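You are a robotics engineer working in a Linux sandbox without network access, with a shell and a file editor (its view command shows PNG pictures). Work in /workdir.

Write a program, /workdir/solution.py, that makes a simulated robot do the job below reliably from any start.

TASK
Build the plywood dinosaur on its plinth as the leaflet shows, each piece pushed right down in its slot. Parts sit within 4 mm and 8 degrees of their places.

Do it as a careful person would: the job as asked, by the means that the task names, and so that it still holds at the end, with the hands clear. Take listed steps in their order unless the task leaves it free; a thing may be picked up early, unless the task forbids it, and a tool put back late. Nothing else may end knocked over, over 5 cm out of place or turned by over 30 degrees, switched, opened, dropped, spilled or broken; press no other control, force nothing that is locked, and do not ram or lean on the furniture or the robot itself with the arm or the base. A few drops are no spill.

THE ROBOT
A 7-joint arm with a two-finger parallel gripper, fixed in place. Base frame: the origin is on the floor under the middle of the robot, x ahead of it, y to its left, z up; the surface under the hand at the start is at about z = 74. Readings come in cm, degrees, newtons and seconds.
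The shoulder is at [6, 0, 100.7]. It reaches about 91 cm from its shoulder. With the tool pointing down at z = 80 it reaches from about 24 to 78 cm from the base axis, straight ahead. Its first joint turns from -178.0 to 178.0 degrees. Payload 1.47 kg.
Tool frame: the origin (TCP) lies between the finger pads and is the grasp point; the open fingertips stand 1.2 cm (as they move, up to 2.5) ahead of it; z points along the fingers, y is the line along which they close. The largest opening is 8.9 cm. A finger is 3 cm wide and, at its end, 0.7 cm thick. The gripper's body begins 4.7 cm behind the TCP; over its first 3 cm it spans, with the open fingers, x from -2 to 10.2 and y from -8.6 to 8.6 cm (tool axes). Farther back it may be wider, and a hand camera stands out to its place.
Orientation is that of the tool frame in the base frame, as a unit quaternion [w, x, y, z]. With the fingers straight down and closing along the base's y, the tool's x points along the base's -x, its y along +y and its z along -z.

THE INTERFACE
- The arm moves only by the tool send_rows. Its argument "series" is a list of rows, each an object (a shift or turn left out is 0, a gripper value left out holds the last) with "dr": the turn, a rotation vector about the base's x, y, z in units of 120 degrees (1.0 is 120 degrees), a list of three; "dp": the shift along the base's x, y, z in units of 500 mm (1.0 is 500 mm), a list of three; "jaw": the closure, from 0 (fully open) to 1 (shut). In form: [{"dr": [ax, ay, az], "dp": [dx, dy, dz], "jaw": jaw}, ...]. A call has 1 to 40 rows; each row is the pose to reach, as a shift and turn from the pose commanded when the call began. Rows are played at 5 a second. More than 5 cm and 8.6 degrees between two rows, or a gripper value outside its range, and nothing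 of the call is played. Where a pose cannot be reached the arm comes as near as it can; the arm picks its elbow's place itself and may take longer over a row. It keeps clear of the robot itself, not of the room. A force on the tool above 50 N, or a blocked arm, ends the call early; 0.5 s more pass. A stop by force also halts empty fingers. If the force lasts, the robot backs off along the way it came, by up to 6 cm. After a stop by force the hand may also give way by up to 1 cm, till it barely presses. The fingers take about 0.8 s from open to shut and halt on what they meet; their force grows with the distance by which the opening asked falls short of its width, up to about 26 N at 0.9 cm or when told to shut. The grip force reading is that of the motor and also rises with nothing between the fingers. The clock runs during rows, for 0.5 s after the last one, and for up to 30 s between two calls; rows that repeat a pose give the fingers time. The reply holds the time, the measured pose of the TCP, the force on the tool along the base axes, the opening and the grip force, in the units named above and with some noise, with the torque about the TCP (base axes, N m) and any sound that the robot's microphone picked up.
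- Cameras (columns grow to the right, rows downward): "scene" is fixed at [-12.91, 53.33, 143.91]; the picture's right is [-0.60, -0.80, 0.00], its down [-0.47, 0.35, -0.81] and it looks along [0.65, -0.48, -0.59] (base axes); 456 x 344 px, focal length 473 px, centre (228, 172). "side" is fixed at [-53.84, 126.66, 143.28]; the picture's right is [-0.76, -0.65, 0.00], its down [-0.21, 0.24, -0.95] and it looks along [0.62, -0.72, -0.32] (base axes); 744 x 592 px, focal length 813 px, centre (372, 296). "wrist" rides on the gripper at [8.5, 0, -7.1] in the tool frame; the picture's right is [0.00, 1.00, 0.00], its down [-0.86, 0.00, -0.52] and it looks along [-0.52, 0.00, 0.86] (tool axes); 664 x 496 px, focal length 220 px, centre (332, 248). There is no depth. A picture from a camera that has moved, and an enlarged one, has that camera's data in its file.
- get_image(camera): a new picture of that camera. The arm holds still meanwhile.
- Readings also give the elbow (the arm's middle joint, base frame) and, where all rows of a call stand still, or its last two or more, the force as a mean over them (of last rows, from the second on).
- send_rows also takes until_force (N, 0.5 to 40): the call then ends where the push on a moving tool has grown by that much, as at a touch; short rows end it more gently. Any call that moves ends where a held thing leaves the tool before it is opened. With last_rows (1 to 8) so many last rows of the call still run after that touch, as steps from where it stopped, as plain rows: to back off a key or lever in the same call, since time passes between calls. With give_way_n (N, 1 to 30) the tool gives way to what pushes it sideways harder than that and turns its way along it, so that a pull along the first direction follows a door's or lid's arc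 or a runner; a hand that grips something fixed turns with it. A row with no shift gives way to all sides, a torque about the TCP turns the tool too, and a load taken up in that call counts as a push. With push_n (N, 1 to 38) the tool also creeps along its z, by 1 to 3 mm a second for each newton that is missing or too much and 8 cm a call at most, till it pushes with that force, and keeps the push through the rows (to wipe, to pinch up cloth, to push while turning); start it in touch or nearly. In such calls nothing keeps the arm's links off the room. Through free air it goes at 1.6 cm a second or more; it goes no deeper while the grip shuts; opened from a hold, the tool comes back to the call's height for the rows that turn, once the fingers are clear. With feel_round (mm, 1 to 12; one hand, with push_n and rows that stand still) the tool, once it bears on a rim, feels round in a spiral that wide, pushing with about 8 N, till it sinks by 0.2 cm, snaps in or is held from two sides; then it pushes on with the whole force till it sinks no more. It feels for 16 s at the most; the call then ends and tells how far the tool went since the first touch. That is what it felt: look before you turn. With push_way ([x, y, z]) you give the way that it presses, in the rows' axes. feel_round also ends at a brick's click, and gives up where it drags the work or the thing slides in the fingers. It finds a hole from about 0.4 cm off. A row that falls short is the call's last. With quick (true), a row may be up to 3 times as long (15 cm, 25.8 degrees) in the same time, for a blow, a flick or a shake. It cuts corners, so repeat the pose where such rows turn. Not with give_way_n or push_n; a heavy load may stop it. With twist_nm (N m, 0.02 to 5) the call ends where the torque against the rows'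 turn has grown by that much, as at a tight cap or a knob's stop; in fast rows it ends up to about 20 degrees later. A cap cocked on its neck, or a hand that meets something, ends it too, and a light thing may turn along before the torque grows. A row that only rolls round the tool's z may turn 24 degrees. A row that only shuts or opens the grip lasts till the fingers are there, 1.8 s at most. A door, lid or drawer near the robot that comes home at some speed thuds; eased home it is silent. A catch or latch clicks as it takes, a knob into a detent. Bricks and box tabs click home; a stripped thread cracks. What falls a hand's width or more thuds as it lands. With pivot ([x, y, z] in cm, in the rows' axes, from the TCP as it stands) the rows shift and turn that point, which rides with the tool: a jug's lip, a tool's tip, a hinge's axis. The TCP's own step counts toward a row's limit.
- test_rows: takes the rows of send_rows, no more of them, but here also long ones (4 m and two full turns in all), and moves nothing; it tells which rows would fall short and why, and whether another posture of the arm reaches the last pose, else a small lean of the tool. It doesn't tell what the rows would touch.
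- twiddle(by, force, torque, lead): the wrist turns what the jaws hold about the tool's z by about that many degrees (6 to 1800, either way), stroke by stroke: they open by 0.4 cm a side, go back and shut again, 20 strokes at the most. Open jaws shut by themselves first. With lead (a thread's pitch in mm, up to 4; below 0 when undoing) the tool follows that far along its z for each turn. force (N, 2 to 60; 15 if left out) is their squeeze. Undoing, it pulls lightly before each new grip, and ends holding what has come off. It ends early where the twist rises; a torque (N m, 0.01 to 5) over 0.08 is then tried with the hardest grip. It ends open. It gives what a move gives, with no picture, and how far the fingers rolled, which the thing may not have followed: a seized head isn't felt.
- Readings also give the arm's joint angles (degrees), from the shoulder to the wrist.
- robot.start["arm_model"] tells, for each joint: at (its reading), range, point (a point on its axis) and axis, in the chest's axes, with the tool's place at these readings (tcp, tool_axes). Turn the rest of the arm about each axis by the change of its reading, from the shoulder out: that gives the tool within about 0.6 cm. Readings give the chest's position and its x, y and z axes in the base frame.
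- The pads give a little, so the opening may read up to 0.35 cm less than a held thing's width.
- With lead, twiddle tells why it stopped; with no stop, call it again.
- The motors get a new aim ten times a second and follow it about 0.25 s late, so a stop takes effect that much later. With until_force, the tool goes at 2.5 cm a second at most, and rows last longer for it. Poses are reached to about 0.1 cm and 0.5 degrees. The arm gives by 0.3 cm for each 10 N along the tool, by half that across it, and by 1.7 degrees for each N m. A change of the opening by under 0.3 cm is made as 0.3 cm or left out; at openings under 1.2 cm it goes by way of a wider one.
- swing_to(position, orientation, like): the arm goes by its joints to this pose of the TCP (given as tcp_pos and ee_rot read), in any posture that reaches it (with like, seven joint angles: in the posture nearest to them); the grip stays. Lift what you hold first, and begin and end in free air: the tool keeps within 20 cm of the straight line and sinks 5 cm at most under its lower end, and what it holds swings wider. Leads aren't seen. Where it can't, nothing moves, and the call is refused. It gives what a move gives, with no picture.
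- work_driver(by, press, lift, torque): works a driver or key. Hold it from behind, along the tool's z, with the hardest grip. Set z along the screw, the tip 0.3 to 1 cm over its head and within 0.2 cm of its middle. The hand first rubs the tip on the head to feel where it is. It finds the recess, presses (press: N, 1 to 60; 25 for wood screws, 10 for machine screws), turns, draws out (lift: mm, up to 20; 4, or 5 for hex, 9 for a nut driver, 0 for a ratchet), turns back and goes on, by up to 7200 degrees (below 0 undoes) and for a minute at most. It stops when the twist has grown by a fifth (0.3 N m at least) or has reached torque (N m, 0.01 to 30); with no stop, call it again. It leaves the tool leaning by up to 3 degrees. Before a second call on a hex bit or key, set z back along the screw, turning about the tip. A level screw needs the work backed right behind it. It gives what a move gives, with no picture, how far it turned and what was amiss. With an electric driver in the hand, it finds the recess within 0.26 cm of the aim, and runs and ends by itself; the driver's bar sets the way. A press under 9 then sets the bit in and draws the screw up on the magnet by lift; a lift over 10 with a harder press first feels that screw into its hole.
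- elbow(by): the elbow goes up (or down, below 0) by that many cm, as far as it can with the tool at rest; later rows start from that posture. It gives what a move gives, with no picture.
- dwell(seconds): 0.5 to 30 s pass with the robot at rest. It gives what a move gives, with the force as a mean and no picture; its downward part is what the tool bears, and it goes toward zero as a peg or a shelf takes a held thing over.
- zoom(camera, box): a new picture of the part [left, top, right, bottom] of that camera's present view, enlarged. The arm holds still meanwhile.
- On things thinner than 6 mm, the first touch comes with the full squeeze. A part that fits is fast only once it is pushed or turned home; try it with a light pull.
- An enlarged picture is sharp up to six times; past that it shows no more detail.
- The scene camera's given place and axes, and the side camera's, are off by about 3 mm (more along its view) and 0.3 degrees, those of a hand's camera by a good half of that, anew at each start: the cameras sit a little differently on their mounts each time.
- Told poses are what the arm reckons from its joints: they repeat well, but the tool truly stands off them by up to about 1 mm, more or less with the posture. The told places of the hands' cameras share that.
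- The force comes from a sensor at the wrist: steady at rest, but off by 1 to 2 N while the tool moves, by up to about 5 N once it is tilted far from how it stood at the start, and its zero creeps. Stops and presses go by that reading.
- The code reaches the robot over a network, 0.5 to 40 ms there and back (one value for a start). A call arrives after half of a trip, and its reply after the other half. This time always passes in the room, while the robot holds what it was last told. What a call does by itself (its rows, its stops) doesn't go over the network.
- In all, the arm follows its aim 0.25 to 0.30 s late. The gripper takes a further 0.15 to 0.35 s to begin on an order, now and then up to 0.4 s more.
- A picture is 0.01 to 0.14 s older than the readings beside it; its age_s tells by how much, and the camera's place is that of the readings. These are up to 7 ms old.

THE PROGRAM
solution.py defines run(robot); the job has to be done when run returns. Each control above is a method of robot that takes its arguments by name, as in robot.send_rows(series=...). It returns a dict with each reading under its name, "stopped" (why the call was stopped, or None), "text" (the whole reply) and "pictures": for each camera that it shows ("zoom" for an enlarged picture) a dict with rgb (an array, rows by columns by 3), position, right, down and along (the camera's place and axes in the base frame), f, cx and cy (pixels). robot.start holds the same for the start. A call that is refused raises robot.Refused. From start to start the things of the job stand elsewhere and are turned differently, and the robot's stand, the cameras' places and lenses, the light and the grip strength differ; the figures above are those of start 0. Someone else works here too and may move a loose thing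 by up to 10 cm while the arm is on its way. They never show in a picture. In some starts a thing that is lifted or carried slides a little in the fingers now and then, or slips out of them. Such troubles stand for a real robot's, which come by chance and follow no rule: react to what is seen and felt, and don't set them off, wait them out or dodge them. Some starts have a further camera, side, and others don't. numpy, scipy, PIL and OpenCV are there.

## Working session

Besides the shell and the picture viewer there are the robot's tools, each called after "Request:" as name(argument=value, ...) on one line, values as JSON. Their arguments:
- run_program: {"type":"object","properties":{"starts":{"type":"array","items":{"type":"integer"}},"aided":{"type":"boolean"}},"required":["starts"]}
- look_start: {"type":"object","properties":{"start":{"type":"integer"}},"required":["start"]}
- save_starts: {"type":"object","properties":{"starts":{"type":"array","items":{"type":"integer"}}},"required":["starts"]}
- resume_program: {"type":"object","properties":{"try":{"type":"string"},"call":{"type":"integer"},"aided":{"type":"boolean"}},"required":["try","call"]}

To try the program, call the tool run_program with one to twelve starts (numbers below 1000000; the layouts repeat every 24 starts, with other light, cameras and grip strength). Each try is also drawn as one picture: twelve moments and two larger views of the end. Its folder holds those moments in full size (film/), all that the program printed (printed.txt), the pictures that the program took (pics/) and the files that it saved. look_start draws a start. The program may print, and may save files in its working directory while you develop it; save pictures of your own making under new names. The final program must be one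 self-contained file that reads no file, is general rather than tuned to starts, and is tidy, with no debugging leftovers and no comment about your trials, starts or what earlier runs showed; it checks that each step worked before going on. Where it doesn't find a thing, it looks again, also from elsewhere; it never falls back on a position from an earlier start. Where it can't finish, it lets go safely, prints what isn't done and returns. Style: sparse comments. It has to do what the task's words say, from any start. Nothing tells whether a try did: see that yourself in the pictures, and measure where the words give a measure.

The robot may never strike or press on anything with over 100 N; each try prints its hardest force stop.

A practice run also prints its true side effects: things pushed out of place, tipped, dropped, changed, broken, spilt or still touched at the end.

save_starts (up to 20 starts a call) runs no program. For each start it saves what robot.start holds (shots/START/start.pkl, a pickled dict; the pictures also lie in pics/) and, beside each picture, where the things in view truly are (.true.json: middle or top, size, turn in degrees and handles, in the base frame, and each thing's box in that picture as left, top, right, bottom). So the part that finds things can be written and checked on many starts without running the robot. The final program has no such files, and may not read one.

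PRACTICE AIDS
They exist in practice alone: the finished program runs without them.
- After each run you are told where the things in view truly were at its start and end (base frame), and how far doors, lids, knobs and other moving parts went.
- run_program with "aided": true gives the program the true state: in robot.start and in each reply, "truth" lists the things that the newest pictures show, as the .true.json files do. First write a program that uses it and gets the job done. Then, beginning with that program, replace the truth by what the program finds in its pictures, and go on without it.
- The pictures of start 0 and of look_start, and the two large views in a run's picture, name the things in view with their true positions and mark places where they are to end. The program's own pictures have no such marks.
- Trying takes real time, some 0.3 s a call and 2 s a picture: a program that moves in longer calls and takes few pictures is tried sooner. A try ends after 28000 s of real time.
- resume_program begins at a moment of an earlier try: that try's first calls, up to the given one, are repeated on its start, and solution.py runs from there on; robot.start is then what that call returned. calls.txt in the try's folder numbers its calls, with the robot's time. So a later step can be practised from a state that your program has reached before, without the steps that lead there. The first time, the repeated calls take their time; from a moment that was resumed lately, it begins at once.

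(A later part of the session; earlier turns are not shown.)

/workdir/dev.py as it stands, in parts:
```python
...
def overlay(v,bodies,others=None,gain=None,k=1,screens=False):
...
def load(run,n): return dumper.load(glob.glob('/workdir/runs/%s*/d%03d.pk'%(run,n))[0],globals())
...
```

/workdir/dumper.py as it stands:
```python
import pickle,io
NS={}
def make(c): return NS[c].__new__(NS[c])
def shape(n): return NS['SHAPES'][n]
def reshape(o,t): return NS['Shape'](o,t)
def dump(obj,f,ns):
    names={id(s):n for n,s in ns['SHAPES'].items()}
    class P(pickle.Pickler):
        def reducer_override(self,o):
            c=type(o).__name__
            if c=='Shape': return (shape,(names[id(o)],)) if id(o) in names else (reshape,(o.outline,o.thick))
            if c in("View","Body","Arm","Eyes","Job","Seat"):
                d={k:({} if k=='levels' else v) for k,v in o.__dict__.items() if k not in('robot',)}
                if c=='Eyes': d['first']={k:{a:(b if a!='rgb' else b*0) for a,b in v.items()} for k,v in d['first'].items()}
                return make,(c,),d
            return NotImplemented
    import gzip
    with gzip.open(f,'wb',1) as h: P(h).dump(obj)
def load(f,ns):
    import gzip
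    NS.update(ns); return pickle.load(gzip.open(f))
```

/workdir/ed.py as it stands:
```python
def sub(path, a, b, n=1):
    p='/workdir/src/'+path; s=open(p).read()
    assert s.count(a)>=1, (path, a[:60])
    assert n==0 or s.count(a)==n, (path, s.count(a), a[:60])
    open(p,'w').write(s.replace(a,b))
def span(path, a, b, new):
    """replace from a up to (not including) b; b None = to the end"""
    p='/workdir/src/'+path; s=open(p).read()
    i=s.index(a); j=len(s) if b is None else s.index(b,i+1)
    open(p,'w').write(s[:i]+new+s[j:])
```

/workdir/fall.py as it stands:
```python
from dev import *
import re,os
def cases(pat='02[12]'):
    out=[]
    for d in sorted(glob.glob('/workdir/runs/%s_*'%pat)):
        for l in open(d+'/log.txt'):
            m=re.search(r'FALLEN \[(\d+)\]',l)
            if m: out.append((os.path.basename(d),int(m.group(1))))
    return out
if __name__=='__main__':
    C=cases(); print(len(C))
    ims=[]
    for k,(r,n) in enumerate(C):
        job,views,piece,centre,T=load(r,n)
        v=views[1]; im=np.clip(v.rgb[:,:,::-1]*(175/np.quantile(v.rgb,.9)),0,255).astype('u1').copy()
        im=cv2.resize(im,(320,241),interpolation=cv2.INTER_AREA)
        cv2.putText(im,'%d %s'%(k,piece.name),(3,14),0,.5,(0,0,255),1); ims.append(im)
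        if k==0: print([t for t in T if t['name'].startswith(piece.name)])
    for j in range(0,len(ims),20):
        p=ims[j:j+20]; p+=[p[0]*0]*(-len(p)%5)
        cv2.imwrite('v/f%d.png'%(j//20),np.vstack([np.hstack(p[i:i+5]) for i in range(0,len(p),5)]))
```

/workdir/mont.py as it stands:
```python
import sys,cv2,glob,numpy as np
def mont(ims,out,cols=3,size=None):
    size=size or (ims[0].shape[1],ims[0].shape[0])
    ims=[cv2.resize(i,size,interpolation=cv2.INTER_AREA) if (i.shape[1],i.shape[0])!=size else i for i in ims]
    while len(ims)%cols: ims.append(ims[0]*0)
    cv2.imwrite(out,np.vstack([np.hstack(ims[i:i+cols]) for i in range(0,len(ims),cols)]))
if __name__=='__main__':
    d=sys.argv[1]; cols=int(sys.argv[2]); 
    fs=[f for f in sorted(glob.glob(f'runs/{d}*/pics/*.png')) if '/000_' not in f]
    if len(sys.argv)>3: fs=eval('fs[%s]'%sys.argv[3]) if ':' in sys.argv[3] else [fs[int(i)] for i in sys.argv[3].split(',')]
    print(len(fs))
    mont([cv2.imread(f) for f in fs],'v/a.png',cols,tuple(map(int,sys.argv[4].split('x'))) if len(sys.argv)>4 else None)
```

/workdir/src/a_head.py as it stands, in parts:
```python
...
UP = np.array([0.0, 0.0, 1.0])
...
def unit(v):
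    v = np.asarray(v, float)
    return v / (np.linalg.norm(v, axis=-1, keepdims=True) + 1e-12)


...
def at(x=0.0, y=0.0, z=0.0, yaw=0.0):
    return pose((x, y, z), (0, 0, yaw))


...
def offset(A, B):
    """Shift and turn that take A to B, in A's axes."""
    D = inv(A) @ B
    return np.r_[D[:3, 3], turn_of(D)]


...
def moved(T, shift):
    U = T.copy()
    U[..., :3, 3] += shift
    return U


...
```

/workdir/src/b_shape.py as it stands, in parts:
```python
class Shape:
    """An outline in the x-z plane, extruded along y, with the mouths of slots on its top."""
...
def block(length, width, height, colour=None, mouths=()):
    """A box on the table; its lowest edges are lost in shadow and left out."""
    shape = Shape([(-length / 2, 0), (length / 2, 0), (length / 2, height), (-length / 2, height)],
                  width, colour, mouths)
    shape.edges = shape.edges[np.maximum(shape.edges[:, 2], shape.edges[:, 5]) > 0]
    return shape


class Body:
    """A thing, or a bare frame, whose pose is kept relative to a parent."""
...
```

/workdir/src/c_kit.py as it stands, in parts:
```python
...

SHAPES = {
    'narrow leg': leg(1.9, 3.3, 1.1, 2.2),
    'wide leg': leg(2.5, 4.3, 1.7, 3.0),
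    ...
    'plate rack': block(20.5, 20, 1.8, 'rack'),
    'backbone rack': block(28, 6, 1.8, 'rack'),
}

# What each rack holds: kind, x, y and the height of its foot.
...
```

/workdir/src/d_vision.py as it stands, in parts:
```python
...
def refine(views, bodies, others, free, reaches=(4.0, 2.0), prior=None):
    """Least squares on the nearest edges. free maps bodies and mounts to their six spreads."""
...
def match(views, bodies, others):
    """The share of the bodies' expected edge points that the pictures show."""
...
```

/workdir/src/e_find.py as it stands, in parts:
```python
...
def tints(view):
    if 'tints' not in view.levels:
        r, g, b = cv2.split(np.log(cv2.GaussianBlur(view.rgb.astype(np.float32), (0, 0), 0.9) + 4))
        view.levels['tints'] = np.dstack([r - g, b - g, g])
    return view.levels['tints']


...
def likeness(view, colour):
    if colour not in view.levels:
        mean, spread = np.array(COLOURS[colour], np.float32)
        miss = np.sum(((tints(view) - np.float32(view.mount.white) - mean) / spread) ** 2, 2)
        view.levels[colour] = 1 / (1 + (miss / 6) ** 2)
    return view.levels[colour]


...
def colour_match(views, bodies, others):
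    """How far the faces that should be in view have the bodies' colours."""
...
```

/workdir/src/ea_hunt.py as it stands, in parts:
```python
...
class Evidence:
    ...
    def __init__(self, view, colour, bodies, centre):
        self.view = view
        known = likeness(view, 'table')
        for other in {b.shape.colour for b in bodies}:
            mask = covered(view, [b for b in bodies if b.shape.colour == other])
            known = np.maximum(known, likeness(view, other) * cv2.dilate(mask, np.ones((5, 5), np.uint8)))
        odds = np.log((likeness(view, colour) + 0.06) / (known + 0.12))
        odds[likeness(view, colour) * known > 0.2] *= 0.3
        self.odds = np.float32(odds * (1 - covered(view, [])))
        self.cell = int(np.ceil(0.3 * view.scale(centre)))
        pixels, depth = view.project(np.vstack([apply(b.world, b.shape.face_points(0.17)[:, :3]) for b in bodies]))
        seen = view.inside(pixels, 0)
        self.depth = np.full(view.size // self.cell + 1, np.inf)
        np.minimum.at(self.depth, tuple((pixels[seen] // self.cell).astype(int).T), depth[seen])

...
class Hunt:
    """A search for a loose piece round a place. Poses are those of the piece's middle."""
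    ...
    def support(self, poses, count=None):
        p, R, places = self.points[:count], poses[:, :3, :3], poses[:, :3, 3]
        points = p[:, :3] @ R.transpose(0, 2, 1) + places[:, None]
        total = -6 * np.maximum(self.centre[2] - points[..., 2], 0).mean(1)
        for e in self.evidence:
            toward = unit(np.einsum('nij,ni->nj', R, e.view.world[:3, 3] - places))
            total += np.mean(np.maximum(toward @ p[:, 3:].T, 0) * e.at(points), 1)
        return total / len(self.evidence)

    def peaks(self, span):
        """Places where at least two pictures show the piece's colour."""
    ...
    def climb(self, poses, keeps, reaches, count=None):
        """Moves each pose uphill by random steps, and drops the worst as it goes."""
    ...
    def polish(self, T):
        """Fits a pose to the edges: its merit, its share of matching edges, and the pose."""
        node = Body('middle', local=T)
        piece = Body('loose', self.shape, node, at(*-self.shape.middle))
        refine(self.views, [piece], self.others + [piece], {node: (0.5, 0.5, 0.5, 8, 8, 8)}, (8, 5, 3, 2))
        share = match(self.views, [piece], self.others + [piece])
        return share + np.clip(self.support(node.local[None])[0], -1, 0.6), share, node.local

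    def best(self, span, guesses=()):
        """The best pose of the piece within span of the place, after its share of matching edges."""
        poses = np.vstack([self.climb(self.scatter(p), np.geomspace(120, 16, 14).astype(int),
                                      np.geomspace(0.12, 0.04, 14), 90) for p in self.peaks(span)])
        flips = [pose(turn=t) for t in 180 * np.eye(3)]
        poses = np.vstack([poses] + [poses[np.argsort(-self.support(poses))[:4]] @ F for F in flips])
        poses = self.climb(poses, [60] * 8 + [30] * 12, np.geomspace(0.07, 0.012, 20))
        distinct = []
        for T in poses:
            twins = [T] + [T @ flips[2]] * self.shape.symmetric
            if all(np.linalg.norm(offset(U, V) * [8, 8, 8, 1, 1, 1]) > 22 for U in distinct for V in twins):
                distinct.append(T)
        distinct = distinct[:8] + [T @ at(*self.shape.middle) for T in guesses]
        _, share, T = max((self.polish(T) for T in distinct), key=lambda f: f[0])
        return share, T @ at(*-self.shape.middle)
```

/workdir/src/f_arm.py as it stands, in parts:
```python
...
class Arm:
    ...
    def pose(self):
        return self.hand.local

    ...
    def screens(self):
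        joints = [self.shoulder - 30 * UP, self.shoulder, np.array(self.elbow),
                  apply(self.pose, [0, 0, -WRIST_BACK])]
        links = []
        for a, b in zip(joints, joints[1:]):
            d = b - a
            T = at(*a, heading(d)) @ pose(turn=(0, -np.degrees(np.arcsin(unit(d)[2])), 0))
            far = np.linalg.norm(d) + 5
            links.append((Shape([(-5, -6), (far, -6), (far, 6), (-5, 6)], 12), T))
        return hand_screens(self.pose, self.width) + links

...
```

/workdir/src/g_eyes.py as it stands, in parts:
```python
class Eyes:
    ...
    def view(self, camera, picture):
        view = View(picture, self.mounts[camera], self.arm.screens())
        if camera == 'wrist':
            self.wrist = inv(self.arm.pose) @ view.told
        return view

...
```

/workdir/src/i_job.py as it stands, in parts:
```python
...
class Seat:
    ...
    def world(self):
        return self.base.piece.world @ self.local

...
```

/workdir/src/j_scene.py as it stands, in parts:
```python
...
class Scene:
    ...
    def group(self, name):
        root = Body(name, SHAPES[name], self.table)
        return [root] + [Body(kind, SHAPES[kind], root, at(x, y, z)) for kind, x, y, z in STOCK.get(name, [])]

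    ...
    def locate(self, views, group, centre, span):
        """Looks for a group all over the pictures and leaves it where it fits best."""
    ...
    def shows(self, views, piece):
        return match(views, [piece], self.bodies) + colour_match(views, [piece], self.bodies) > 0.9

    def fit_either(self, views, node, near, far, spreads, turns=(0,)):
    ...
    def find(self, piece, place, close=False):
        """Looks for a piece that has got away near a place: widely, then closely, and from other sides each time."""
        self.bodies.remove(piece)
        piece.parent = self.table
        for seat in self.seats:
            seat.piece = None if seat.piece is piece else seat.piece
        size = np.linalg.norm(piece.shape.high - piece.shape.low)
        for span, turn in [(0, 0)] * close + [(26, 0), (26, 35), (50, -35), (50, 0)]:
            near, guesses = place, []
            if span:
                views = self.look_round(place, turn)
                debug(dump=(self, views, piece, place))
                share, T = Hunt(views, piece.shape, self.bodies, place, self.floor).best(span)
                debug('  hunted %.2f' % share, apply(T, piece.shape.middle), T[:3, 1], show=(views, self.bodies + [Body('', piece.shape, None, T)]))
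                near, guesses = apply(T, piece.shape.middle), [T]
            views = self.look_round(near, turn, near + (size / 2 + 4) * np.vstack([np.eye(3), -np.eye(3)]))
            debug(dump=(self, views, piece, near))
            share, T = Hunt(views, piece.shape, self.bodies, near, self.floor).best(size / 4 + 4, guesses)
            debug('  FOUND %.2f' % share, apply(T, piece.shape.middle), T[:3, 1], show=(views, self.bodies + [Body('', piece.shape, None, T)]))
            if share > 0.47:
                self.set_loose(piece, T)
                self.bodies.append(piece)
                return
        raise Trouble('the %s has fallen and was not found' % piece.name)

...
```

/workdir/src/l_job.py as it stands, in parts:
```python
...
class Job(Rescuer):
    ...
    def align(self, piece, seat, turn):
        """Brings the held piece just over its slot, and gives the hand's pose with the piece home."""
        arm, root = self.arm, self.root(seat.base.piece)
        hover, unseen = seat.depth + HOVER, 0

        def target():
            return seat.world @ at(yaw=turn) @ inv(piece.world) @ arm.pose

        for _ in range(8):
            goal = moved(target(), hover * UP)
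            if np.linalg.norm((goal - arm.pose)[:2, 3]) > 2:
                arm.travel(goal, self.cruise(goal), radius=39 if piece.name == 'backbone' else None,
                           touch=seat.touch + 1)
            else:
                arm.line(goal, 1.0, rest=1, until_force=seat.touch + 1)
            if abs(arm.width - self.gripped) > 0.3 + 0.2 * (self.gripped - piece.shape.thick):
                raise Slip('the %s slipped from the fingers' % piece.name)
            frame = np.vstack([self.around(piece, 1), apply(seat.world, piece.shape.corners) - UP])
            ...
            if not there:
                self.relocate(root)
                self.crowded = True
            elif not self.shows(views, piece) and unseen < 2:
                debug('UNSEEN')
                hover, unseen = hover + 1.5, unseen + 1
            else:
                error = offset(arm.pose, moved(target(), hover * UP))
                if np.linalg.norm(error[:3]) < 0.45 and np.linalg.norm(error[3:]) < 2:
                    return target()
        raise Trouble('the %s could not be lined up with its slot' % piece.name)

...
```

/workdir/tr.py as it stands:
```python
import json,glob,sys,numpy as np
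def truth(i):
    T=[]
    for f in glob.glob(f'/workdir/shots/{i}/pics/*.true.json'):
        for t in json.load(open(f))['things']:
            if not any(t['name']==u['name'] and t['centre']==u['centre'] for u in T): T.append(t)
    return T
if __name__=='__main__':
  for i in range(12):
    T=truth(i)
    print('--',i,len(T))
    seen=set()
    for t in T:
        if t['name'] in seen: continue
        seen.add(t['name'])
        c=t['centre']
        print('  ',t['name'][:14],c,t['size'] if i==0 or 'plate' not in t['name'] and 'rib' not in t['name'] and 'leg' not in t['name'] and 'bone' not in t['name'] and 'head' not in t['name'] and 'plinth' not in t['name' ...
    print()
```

```bash
cd /workdir && python3 - <<'E'
import cv2,numpy as np,glob
def f(r,n): return cv2.imread(glob.glob('/workdir/runs/%s/o%03d.jpg'%(r,n))[0])
def fit(i,w=1500): return cv2.resize(i,None,fx=w/i.shape[1],fy=w/i.shape[1],interpolation=cv2.INTER_AREA)
ims=[np.hstack([f('028_start24',42),f('028_start59',61)]),f('028_start24',44),f('028_start24',45)]
cv2.imwrite('v/a.png',np.vstack([fit(i) for i in ims]))
E
grep -n -A42 "CLASP wide" runs/028_start7/log.txt | cut -c1-200
```

```text
138:   89 CLASP wide leg 4.0571368228091185 [0.8  2.08 6.29] [-0.17 -0.   -0.98] [  55.76   36.62   78.46 -156.15   -0.14   -0.24    0.  ] 
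139-   90 play 13 {} 5.457136822809119 off [ 0.03 -0.03 -0.06] F [ 0.6 -0.2  0. ] w 5.48 None 
140-   91 play 10 {'until_force': 4.0} None off [-0.01 -0.03  0.01] F [ 0.1 -0.2  0.2] w 5.48 None 
141-   93   either [0.89] 
142-   93   spot [ 0.1  -0.12 -0.   -0.12 -0.04  0.27] [0.89 0.88 0.91 0.83 0.89 0.88 0.91 0.83] [015]
143-   94 play 2 {} None off [-0.03  0.02  0.04] F [ 0.4 -0.3  0.3] w 5.48 None 
144-   95 play 4 {'until_force': 3} None off [-0.01  0.07 -0.01] F [ 0.  -0.4  0.1] w 5.48 None 
145-   96 play 13 {'until_force': 2} None off [0.   0.05 0.34] F [-0.1 -0.5  0.6] w 5.48 stopped in row 11: the force on the tool changed by as much as was asked; the commanded pose now lies on the ro
146-   96   deep -0.08967706349557147 
147-   97 play 2 {} None off [ 0.02 -0.05 -0.02] F [ 0.2 -0.2  0. ] w 5.48 None 
148-   98 play 1 {} 0 off [ 0.02 -0.05 -0.02] F [-0.1 -0.4  0.4] w 3.92 None 
149-   99 play 4 {} None off [-0.   -0.02 -0.02] F [ 0.1 -0.3 -0.4] w 3.92 None 
150-  100 play 27 {} None off [-0.   -0.08 -0.01] F [ 0.  -0.3 -0.1] w 3.92 None 
151-  101 play 12 {'until_force': 4.0} None off [-0.    0.04  0.05] F [-0.1 -0.2  0. ] w 3.92 None 
152-  103   either [0.77] 
153-  103   fit hold [ 0.17 -0.14  0.03 -0.13  1.62  0.23] root [ 0.12 -0.08  0.03  0.14] piece [0. 0. 0. 0. 0. 0.] [0.91 0.85 0.82 0.85 0.77 0.85 0.68 0.86] [016]
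154-  104 play 3 {'until_force': 3} None off [-0.02  0.06 -0.03] F [-0.1 -0.3  0.2] w 3.92 None 
155-  105 play 11 {'until_force': 2} None off [0.04 0.08 0.49] F [ 0.  -0.3  0.8] w 3.92 stopped in row 8: the force on the tool changed by as much as was asked; the commanded pose now lies on the row
156-  105   set down [ 0.04  0.08 -0.01] 
157-  106 play 1 {} None off [ 0.    0.   -0.04] F [-0.1 -0.3  0.4] w 3.92 None 
158-  107 play 1 {} 5.457136822809119 off [ 0.    0.   -0.04] F [ 0.2 -0.3  0.2] w 5.44 None 
159-  108 play 2 {'until_force': 4} None off [ 0.   -0.09 -0.05] F [-0.1 -0.2 -0.2] w 5.44 None 
160-  109 play 3 {} None off [-0.04 -0.1   0.01] F [0.3 0.  0.1] w 5.4 None 
161-  111   either [0.65, 0.55] 
162-  111   spot [-0.03  0.07 -0.01  0.32  0.17  0.16] [0.83 0.43 0.92 0.77 0.83 0.43 0.92 0.77] [017]
163-  111 rescue 3.814502032248955 None 
164-  111 SCOOP wide leg 52 1.35 [ 0. -0. -1.] [ 66.36  29.21  77.7    4.32 -38.32   0.17   0.  ] 
165-  112 play 9 {} 3.6024827507503026 off [-0.08 -0.03 -0.04] F [ 0.3 -0.3  0. ] w 3.64 None 
166-  113 play 12 {'until_force': 4.0} None off [ 0.08 -0.05  2.05] F [ 0.1 -0.6  0.1] w 3.64 stopped in row 10: the force on the tool changed by as much as was asked; the commanded pose now lies on t
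167-  114 play 21 {} 2.6 off [-0.08  0.01  0.02] F [ 0.2 -0.3 -0.3] w 2.6 None 
168-  118 play 13 {} 2.6 off [0.02 0.01 0.11] F [ 0.2 -0.2  0. ] w 2.6 None 
169-  120 play 13 {} 2.6 off [ 0.   -0.07 -0.06] F [ 0.1 -0.2  0. ] w 2.64 None 
170-  121   FOUND 0.61 [66.54 28.45 76.1 ] [ 0. -0. -1.] [018]
171-  121 rescue 4.5948498769277 None 
172-  121 SCOOP wide leg 52 1.35 [ 0. -0. -1.] [ 65.88  29.31  77.66   4.01 -38.     0.     0.  ] 
173-  122 play 17 {} 3.6024827507503026 off [-0.01  0.06 -0.  ] F [ 0.1 -0.3 -0.2] w 3.6 None 
174-  123 play 12 {'until_force': 4.0} None off [0.   0.01 0.87] F [ 0.  -0.1 -0.2] w 3.6 stopped in row 11: the force on the tool changed by as much as was asked; the commanded pose now lies on the r
175-  124 play 21 {} 2.6 off [-0.04 -0.02  0.04] F [ 0.2 -0.3 -0.2] w 2.6 None 
176-  128 play 13 {} 2.6 off [ 0.02  0.04 -0.  ] F [ 0.1 -0.4 -0.1] w 2.6 None 
177-  130 play 14 {} 2.6 off [ 0.   -0.03  0.01] F [ 0.2 -0.3 -0.1] w 2.6 None 
178-  131   FOUND 0.58 [66.55 28.35 76.21] [-0.02  0.   -1.  ] [019]
179-  131 rescue 4.545809424151831 None 
180-  131 SCOOP wide leg 52 1.35 [ 0. -0. -1.] [ 66.83  29.29  77.86   4.19 -38.     0.     0.  ] 
```

View /workdir/v/a.png

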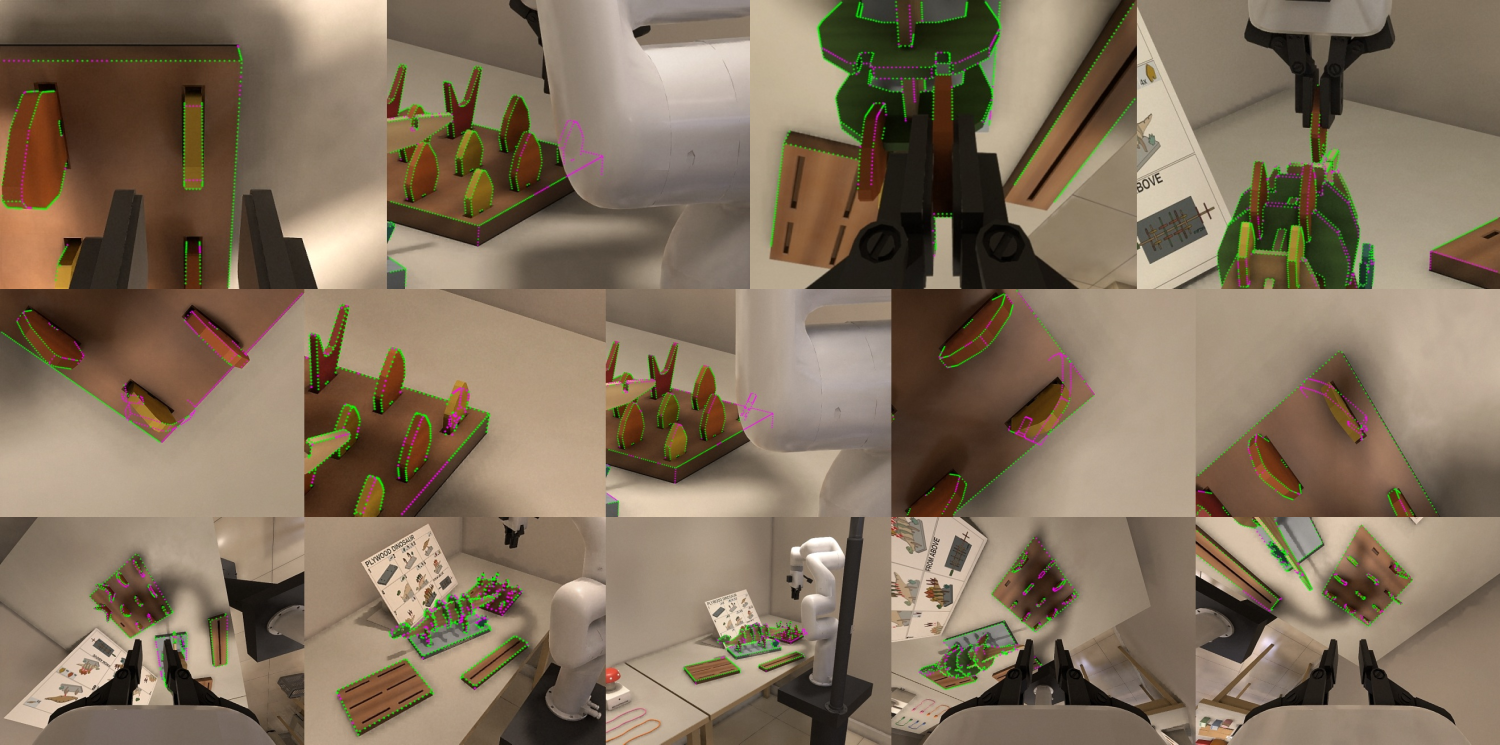

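```bash
cd /workdir && cat > t14.py <<'E'
from dev import *
job,views,root=load('028_start24',42)
piece=[b for b in job.bodies if b.name=='yellow plate'][0]
cands=[b for b in job.bodies if b.name=='yellow plate']
ims=[cv2.resize(overlay(job.eyes.view('side',job.eyes.first['side']),job.bodies),(600,478))]
ims=[cv2.resize(overlay(views[1],job.bodies,screens=True),(600,478))]
job,views,piece,near=load('028_start24',44)
T=min((b.world for b in cands),key=lambda T:np.linalg.norm(T[:3,3]-near))
h=Hunt(views,piece.shape,job.bodies,near,job.floor)
M=T@at(*piece.shape.middle)
print('true support',h.support(M[None]),h.polish(M)[:2], [round(match([v],[Body('',piece.shape,None,T)],job.bodies),2) for v in views],[round(colour_match([v],[Body('',piece.shape,None,T)],job.bodies),2) for v in views])
print([p for p in h.peaks(5.4)],M[:3,3])
s,F=h.best(5.4); print(s,h.support((F@at(*piece.shape.middle))[None]))
for e in h.evidence: ims.append(cv2.resize(cv2.cvtColor(np.clip(128+60*e.odds,0,255).astype('u1'),cv2.COLOR_GRAY2BGR),(600,478)))
cv2.imwrite('v/a.png',cv2.resize(np.vstack([np.hstack(ims[:3]),np.hstack(ims[3:])]),None,fx=.7,fy=.7))
E
python3 t14.py
```

```text
true support [0.11] (np.float64(0.8735491812279769), np.float64(0.7620578778135049)) [np.float64(0.23), np.float64(0.81), np.float64(0.12), np.float64(0.72), np.float64(0.2)] [np.float64(0.68), np.float64(0.86), np.float64(0.06), np.float64(0.78), np.float64(0.86)]
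[array([ 46.11, -43.41,  77.34]), array([ 44.61, -45.91,  75.34]), array([ 46.11, -39.91,  77.34])] [ 45.97 -43.51  77.07]
0.18417639429312582 [0.17]/workdir/dev.py:6: RuntimeWarning: divide by zero encountered in scalar divide
  g=gain or 170/np.quantile(v.rgb,.9)
/workdir/dev.py:7: RuntimeWarning: invalid value encountered in multiply
  im=cv2.resize(np.clip(v.rgb[:,:,::-1]*g,0,255).astype('u1'),None,fx=k,fy=k,interpolation=cv2.INTER_CUBIC)
/workdir/dev.py:7: RuntimeWarning: invalid value encountered in cast
  im=cv2.resize(np.clip(v.rgb[:,:,::-1]*g,0,255).astype('u1'),None,fx=k,fy=k,interpolation=cv2.INTER_CUBIC)
```

View /workdir/v/a.png

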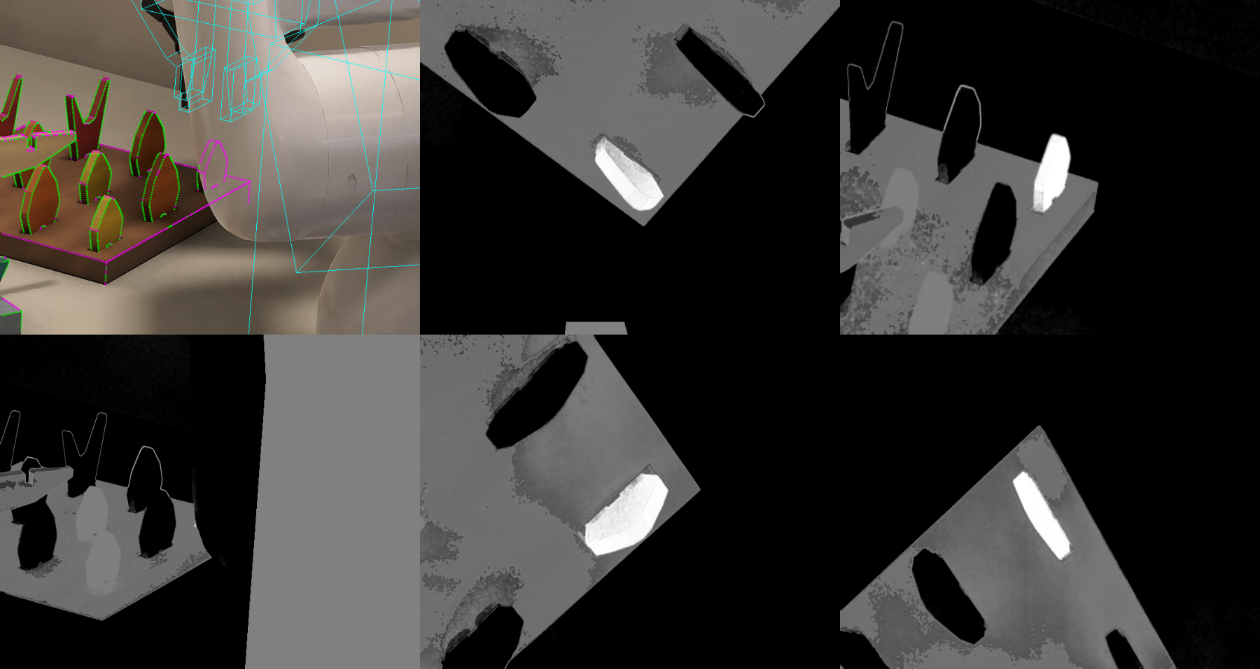

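```bash
cd /workdir && python3 - <<'E'
from ed import *
sub('f_arm.py','''        for a, b in zip(joints, joints[1:]):''','''        for a, b, r in zip(joints, joints[1:], (11, 8, 7)):''')
sub('f_arm.py','''            far = np.linalg.norm(d) + 5
            links.append((Shape([(-5, -6), (far, -6), (far, 6), (-5, 6)], 12), T))''','''            far = np.linalg.norm(d) + r - 2
            links.append((Shape([(-6, -r), (far, -r), (far, r), (-6, r)], 2 * r), T))''')
sub('ea_hunt.py','''        total = -6 * np.maximum(self.centre[2] - points[..., 2], 0).mean(1)
        for e in self.evidence:
            toward = unit(np.einsum('nij,ni->nj', R, e.view.world[:3, 3] - places))
            total += np.mean(np.maximum(toward @ p[:, 3:].T, 0) * e.at(points), 1)
        return total / len(self.evidence)
''','''        votes = []
        for e in self.evidence:
            toward = unit(np.einsum('nij,ni->nj', R, e.view.world[:3, 3] - places))
            votes.append(np.mean(np.maximum(toward @ p[:, 3:].T, 0) * e.at(points), 1))
        sunk = np.maximum(self.centre[2] - points[..., 2], 0).mean(1)
        # The worst picture counts little: something unknown may stand in its way.
        return (np.sum(votes, 0) - 0.75 * np.min(votes, 0) - 6 * sunk) / (len(votes) - 0.75)
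''')
sub('j_scene.py','''        return match(views, [piece], self.bodies) + colour_match(views, [piece], self.bodies) > 0.9
''','''        """Whether the better half of the pictures shows a piece as it is modelled."""
        scores = [match([v], [piece], self.bodies) + colour_match([v], [piece], self.bodies) for v in views]
        return np.mean(sorted(scores)[len(views) // 2:]) > 1.0
''')
sub('l_job.py','''        for _ in range(8):
            goal = moved(target(), hover * UP)''','''        for attempt in range(8):
            goal = moved(target(), hover * UP)''')
sub('l_job.py','np.linalg.norm(error[3:]) < 2:','np.linalg.norm(error[3:]) < 2 + 0.8 * attempt:')
E
cat t10.py; python3 t14.py 2>/dev/null | tail -1; (time python3 t10.py > v/t10.txt) 2>&1 | grep real; cut -c1-110 v/t10.txt | head -70
```

```text
from fall import *
import time
N={'wide leg':'wide leg','narrow leg':'narrow','backbone':'backbone','head':'head','small rib':'small rib','large rib':'large rib','yellow plate':'yellow','orange plate':'orange'}
C=cases(); ks=[int(a) for a in sys.argv[1:]] or range(len(C)); ims=[]; FOUND={}
for k in ks:
    job,views,piece,centre,T=load(*C[k])
    ts=[t for t in T if t['name'].startswith(N.get(piece.name,'zz'))]
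    known=[b.middle for b in job.bodies if b.name==piece.name]
    ts=[t for t in ts if all(np.linalg.norm(m-t['centre'])>1 for m in known)]
    t0=time.time()
    s=0; m,P=Hunt(views,piece.shape,job.bodies,centre,job.floor).best(26); piece.parent=None; piece.local=P
    FOUND[k]=(P,m)
    tilt=np.degrees(np.arccos(P[2,2]))
    if len(ks)<20 or m<.58 or (ts and (np.linalg.norm(piece.middle-ts[0]['centre'])>.3 or abs(tilt-ts[0].get('tilt',0))>4)): print(k,piece.name,'m%.2f s%.2f'%(m,s),'err %.1f tilt %.0f/%.0f'%(np.linalg.norm(piece.middle-ts[0]['centre']),tilt,ts[0].get('tilt',0)) if ts else (piece.middle,round(tilt)),'t%.1f'%(time.time()-t0))
    row=[]
    for v in views[:4]:
        im=overlay(v,[piece],job.bodies+[piece]); c=v.project(piece.middle)[0]; r=max(v.scale(piece.middle)*np.linalg.norm(piece.shape.high-piece.shape.low)*.62,20)
        row.append(cv2.warpAffine(im,np.array([[75/r,0,75-c[0]*75/r],[0,75/r,75-c[1]*75/r]]),(150,150)))
    im=np.hstack(row); cv2.putText(im,str(k),(3,14),0,.5,(0,0,255),1); ims.append(im)
for j in range(0,len(ims),21):
    p=ims[j:j+21]; p+=[p[0]*0]*(-len(p)%3)
    cv2.imwrite('v/h%d.png'%(j//21),np.vstack([np.hstack(p[i:i+3]) for i in range(0,len(p),3)]))
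if len(ks)>50: pickle.dump(FOUND,open('v/found.pk','wb'))
0.36150845253576075 [0.23]
real	1m53.756s
4 small rib m0.20 s0.00 err 17.2 tilt 61/30 t1.8
6 orange plate m0.55 s0.00 err 0.1 tilt 108/109 t1.7
12 small rib m0.24 s0.00 err 30.7 tilt 92/90 t1.8
27 narrow leg m0.37 s0.00 err 0.4 tilt 30/25 t2.3
28 backbone m0.51 s0.00 err 0.6 tilt 82/81 t2.8
43 small rib m0.19 s0.00 err 1.4 tilt 94/95 t1.7
45 yellow plate m0.21 s0.00 err 11.6 tilt 91/90 t1.7
50 orange plate m0.30 s0.00 err 0.3 tilt 76/70 t1.9
54 yellow plate m0.21 s0.00 err 0.7 tilt 86/0 t2.0
```

```bash
cd /workdir && python3 - <<'E'
from ed import *
sub('ea_hunt.py','''        odds = np.log((likeness(view, colour) + 0.06) / (known + 0.12))
        odds[likeness(view, colour) * known > 0.2] *= 0.3
''','''        odds = 1.6 * (np.sqrt(1 / np.clip(known, 0.25, 1) - 1) - np.sqrt(1 / np.clip(likeness(view, colour), 0.15, 1) - 1))
''')
E
python3 t14.py 2>/dev/null | tail -3 | cut -c1-100; python3 t10.py | cut -c1-110
```

```text
true support [0.2] (np.float64(0.9693249756946933), np.float64(0.7620578778135049)) [np.float64(0.23
[array([ 46.11, -43.41,  77.84]), array([ 46.11, -45.91,  75.34]), array([ 44.61, -40.41,  76.84])] 
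0.30092592592592593 [0.22]
2 backbone m0.50 s0.00 err 0.4 tilt 14/14 t2.3
4 small rib m0.26 s0.00 err 21.0 tilt 136/30 t1.8
6 orange plate m0.55 s0.00 err 0.1 tilt 108/109 t2.2
35 small rib m0.15 s0.00 err 14.0 tilt 77/90 t1.9
39 wide leg m0.37 s0.00 err 0.2 tilt 8/0 t2.2
43 small rib m0.21 s0.00 err 1.0 tilt 96/95 t2.8
45 yellow plate m0.24 s0.00 err 11.7 tilt 94/90 t2.6
54 yellow plate m0.43 s0.00 err 0.3 tilt 154/0 t2.2
```

```bash
cd /workdir && python3 - <<'E'
from ed import *
span('ea_hunt.py','''        distinct = distinct[:8]''','''        return share, T @ at(*-self.shape.middle)''','''        fits = [self.polish(T) for T in distinct[:8] + [T @ at(*self.shape.middle) for T in guesses]]
        if max(f[1] for f in fits) < 0.6:
            # Colour tells the piece's plane better than how it is turned within it.
            for F, turn in itertools.product([np.eye(4), flips[2]][:2 - self.shape.symmetric], range(0, 360, 20)):
                T = distinct[0] @ F @ pose(turn=(0, turn, 0))
                fits.append(self.polish(self.climb(T[None], [1] * 8, np.geomspace(0.04, 0.015, 8))[0]))
        _, share, T = max(fits, key=lambda f: f[0])
''')
sub('j_scene.py','''        self.bodies.remove(piece)
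        piece.parent = self.table
''','''        guesses = [piece.world]
        self.bodies.remove(piece)
        piece.parent = self.table
''')
sub('j_scene.py','''            near, guesses = place, []
''','''            near = place
''')
E
python3 t14.py 2>/dev/null | tail -1 | cut -c1-100; python3 t10.py | cut -c1-110
```

```text
0.7620578778135049 [0.21]
2 backbone m0.50 s0.00 err 0.4 tilt 14/14 t8.0
4 small rib m0.26 s0.00 err 21.0 tilt 136/30 t3.8
6 orange plate m0.55 s0.00 err 0.1 tilt 108/109 t2.6
35 small rib m0.19 s0.00 err 13.6 tilt 97/90 t3.4
39 wide leg m0.37 s0.00 err 0.2 tilt 8/0 t4.2
45 yellow plate m0.24 s0.00 err 11.7 tilt 94/90 t2.6
```

```bash
cd /workdir && python3 - <<'E'
from ed import *
sub('c_kit.py','''SHAPES = {
''','''def easel(width, length, lean, depth):
    """A board that leans back, and the space of its prop; only the board's edges show."""
    top = (length * np.sin(np.radians(lean)), length * np.cos(np.radians(lean)))
    shape = Shape([(0, 0), (depth, 0), top], width, 'print')
    shape.edges = shape.edges[np.maximum(shape.edges[:, 0], shape.edges[:, 3]) < depth]
    return shape


SHAPES = {
''')
sub('c_kit.py','''    'backbone rack': block(28, 6, 1.8, 'rack'),
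''','''    'backbone rack': block(28, 6, 1.8, 'rack'),
    'leaflet': easel(42, 29.7, 30.5, 17),
''')
sub('e_find.py','''    if colour not in view.levels:
        mean, spread''','''    if colour == 'print' and colour not in view.levels:
        grey = tints(view)[..., 2]
        busy = cv2.GaussianBlur(np.minimum(np.abs(grey - cv2.GaussianBlur(grey, (0, 0), 3)), 0.1), (0, 0), view.f / 80)
        view.levels[colour] = np.clip(busy / 0.035, 0, 1)
    if colour not in view.levels:
        mean, spread''')
E
cat > t15.py <<'E'
from dev import *
import time
ims=[]
def debug(*a,**k):
    if 'cand' in a[0]: print(*a)
for run,n in (('028_start24',45),('028_start7',5),('026_start4',23)):
    job,views,piece,near=load(run,n)
    g=job.group('leaflet'); t=time.time()
    print(job.locate(views,g,job.bodies[0].middle,40),time.time()-t)
    root=g[0]; before=root.world
    refine(views,g,job.bodies+g,{root:(1,1,1,2,3,2)},(8,5,3))
    print(offset(before,root.world),match(views,g,job.bodies+g),offset(job.bodies[0].world,root.world))
    ims.append(np.hstack([cv2.resize(overlay(v,g,job.bodies+g),(530,400),interpolation=cv2.INTER_AREA) for v in views[:2]]+[cv2.resize(cv2.cvtColor((255*likeness(views[0],'print')).astype('u1'),cv2.COLOR_GRAY2BGR),(530,400))]))
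cv2.imwrite('v/a.png',np.vstack(ims))
E
python3 t15.py
```

```text
True 0.4431612491607666
[-0.32 -0.13  0.72 -0.51 -0.78 -0.31] 0.9672897196261683 [  4.1   19.1    0.74   0.47  -1.01 118.88]
True 0.5271966457366943
[-0.15  0.19  0.78  0.01  2.9  -0.01] 0.7876823338735819 [ 5.5  14.9   0.78 -2.18  2.33 86.39]
True 0.46558094024658203
[-0.16  0.14  0.63 -0.17  1.39 -0.03] 0.7275922671353251 [ -0.04 -17.82   0.66   0.63   1.43 -64.95]
```

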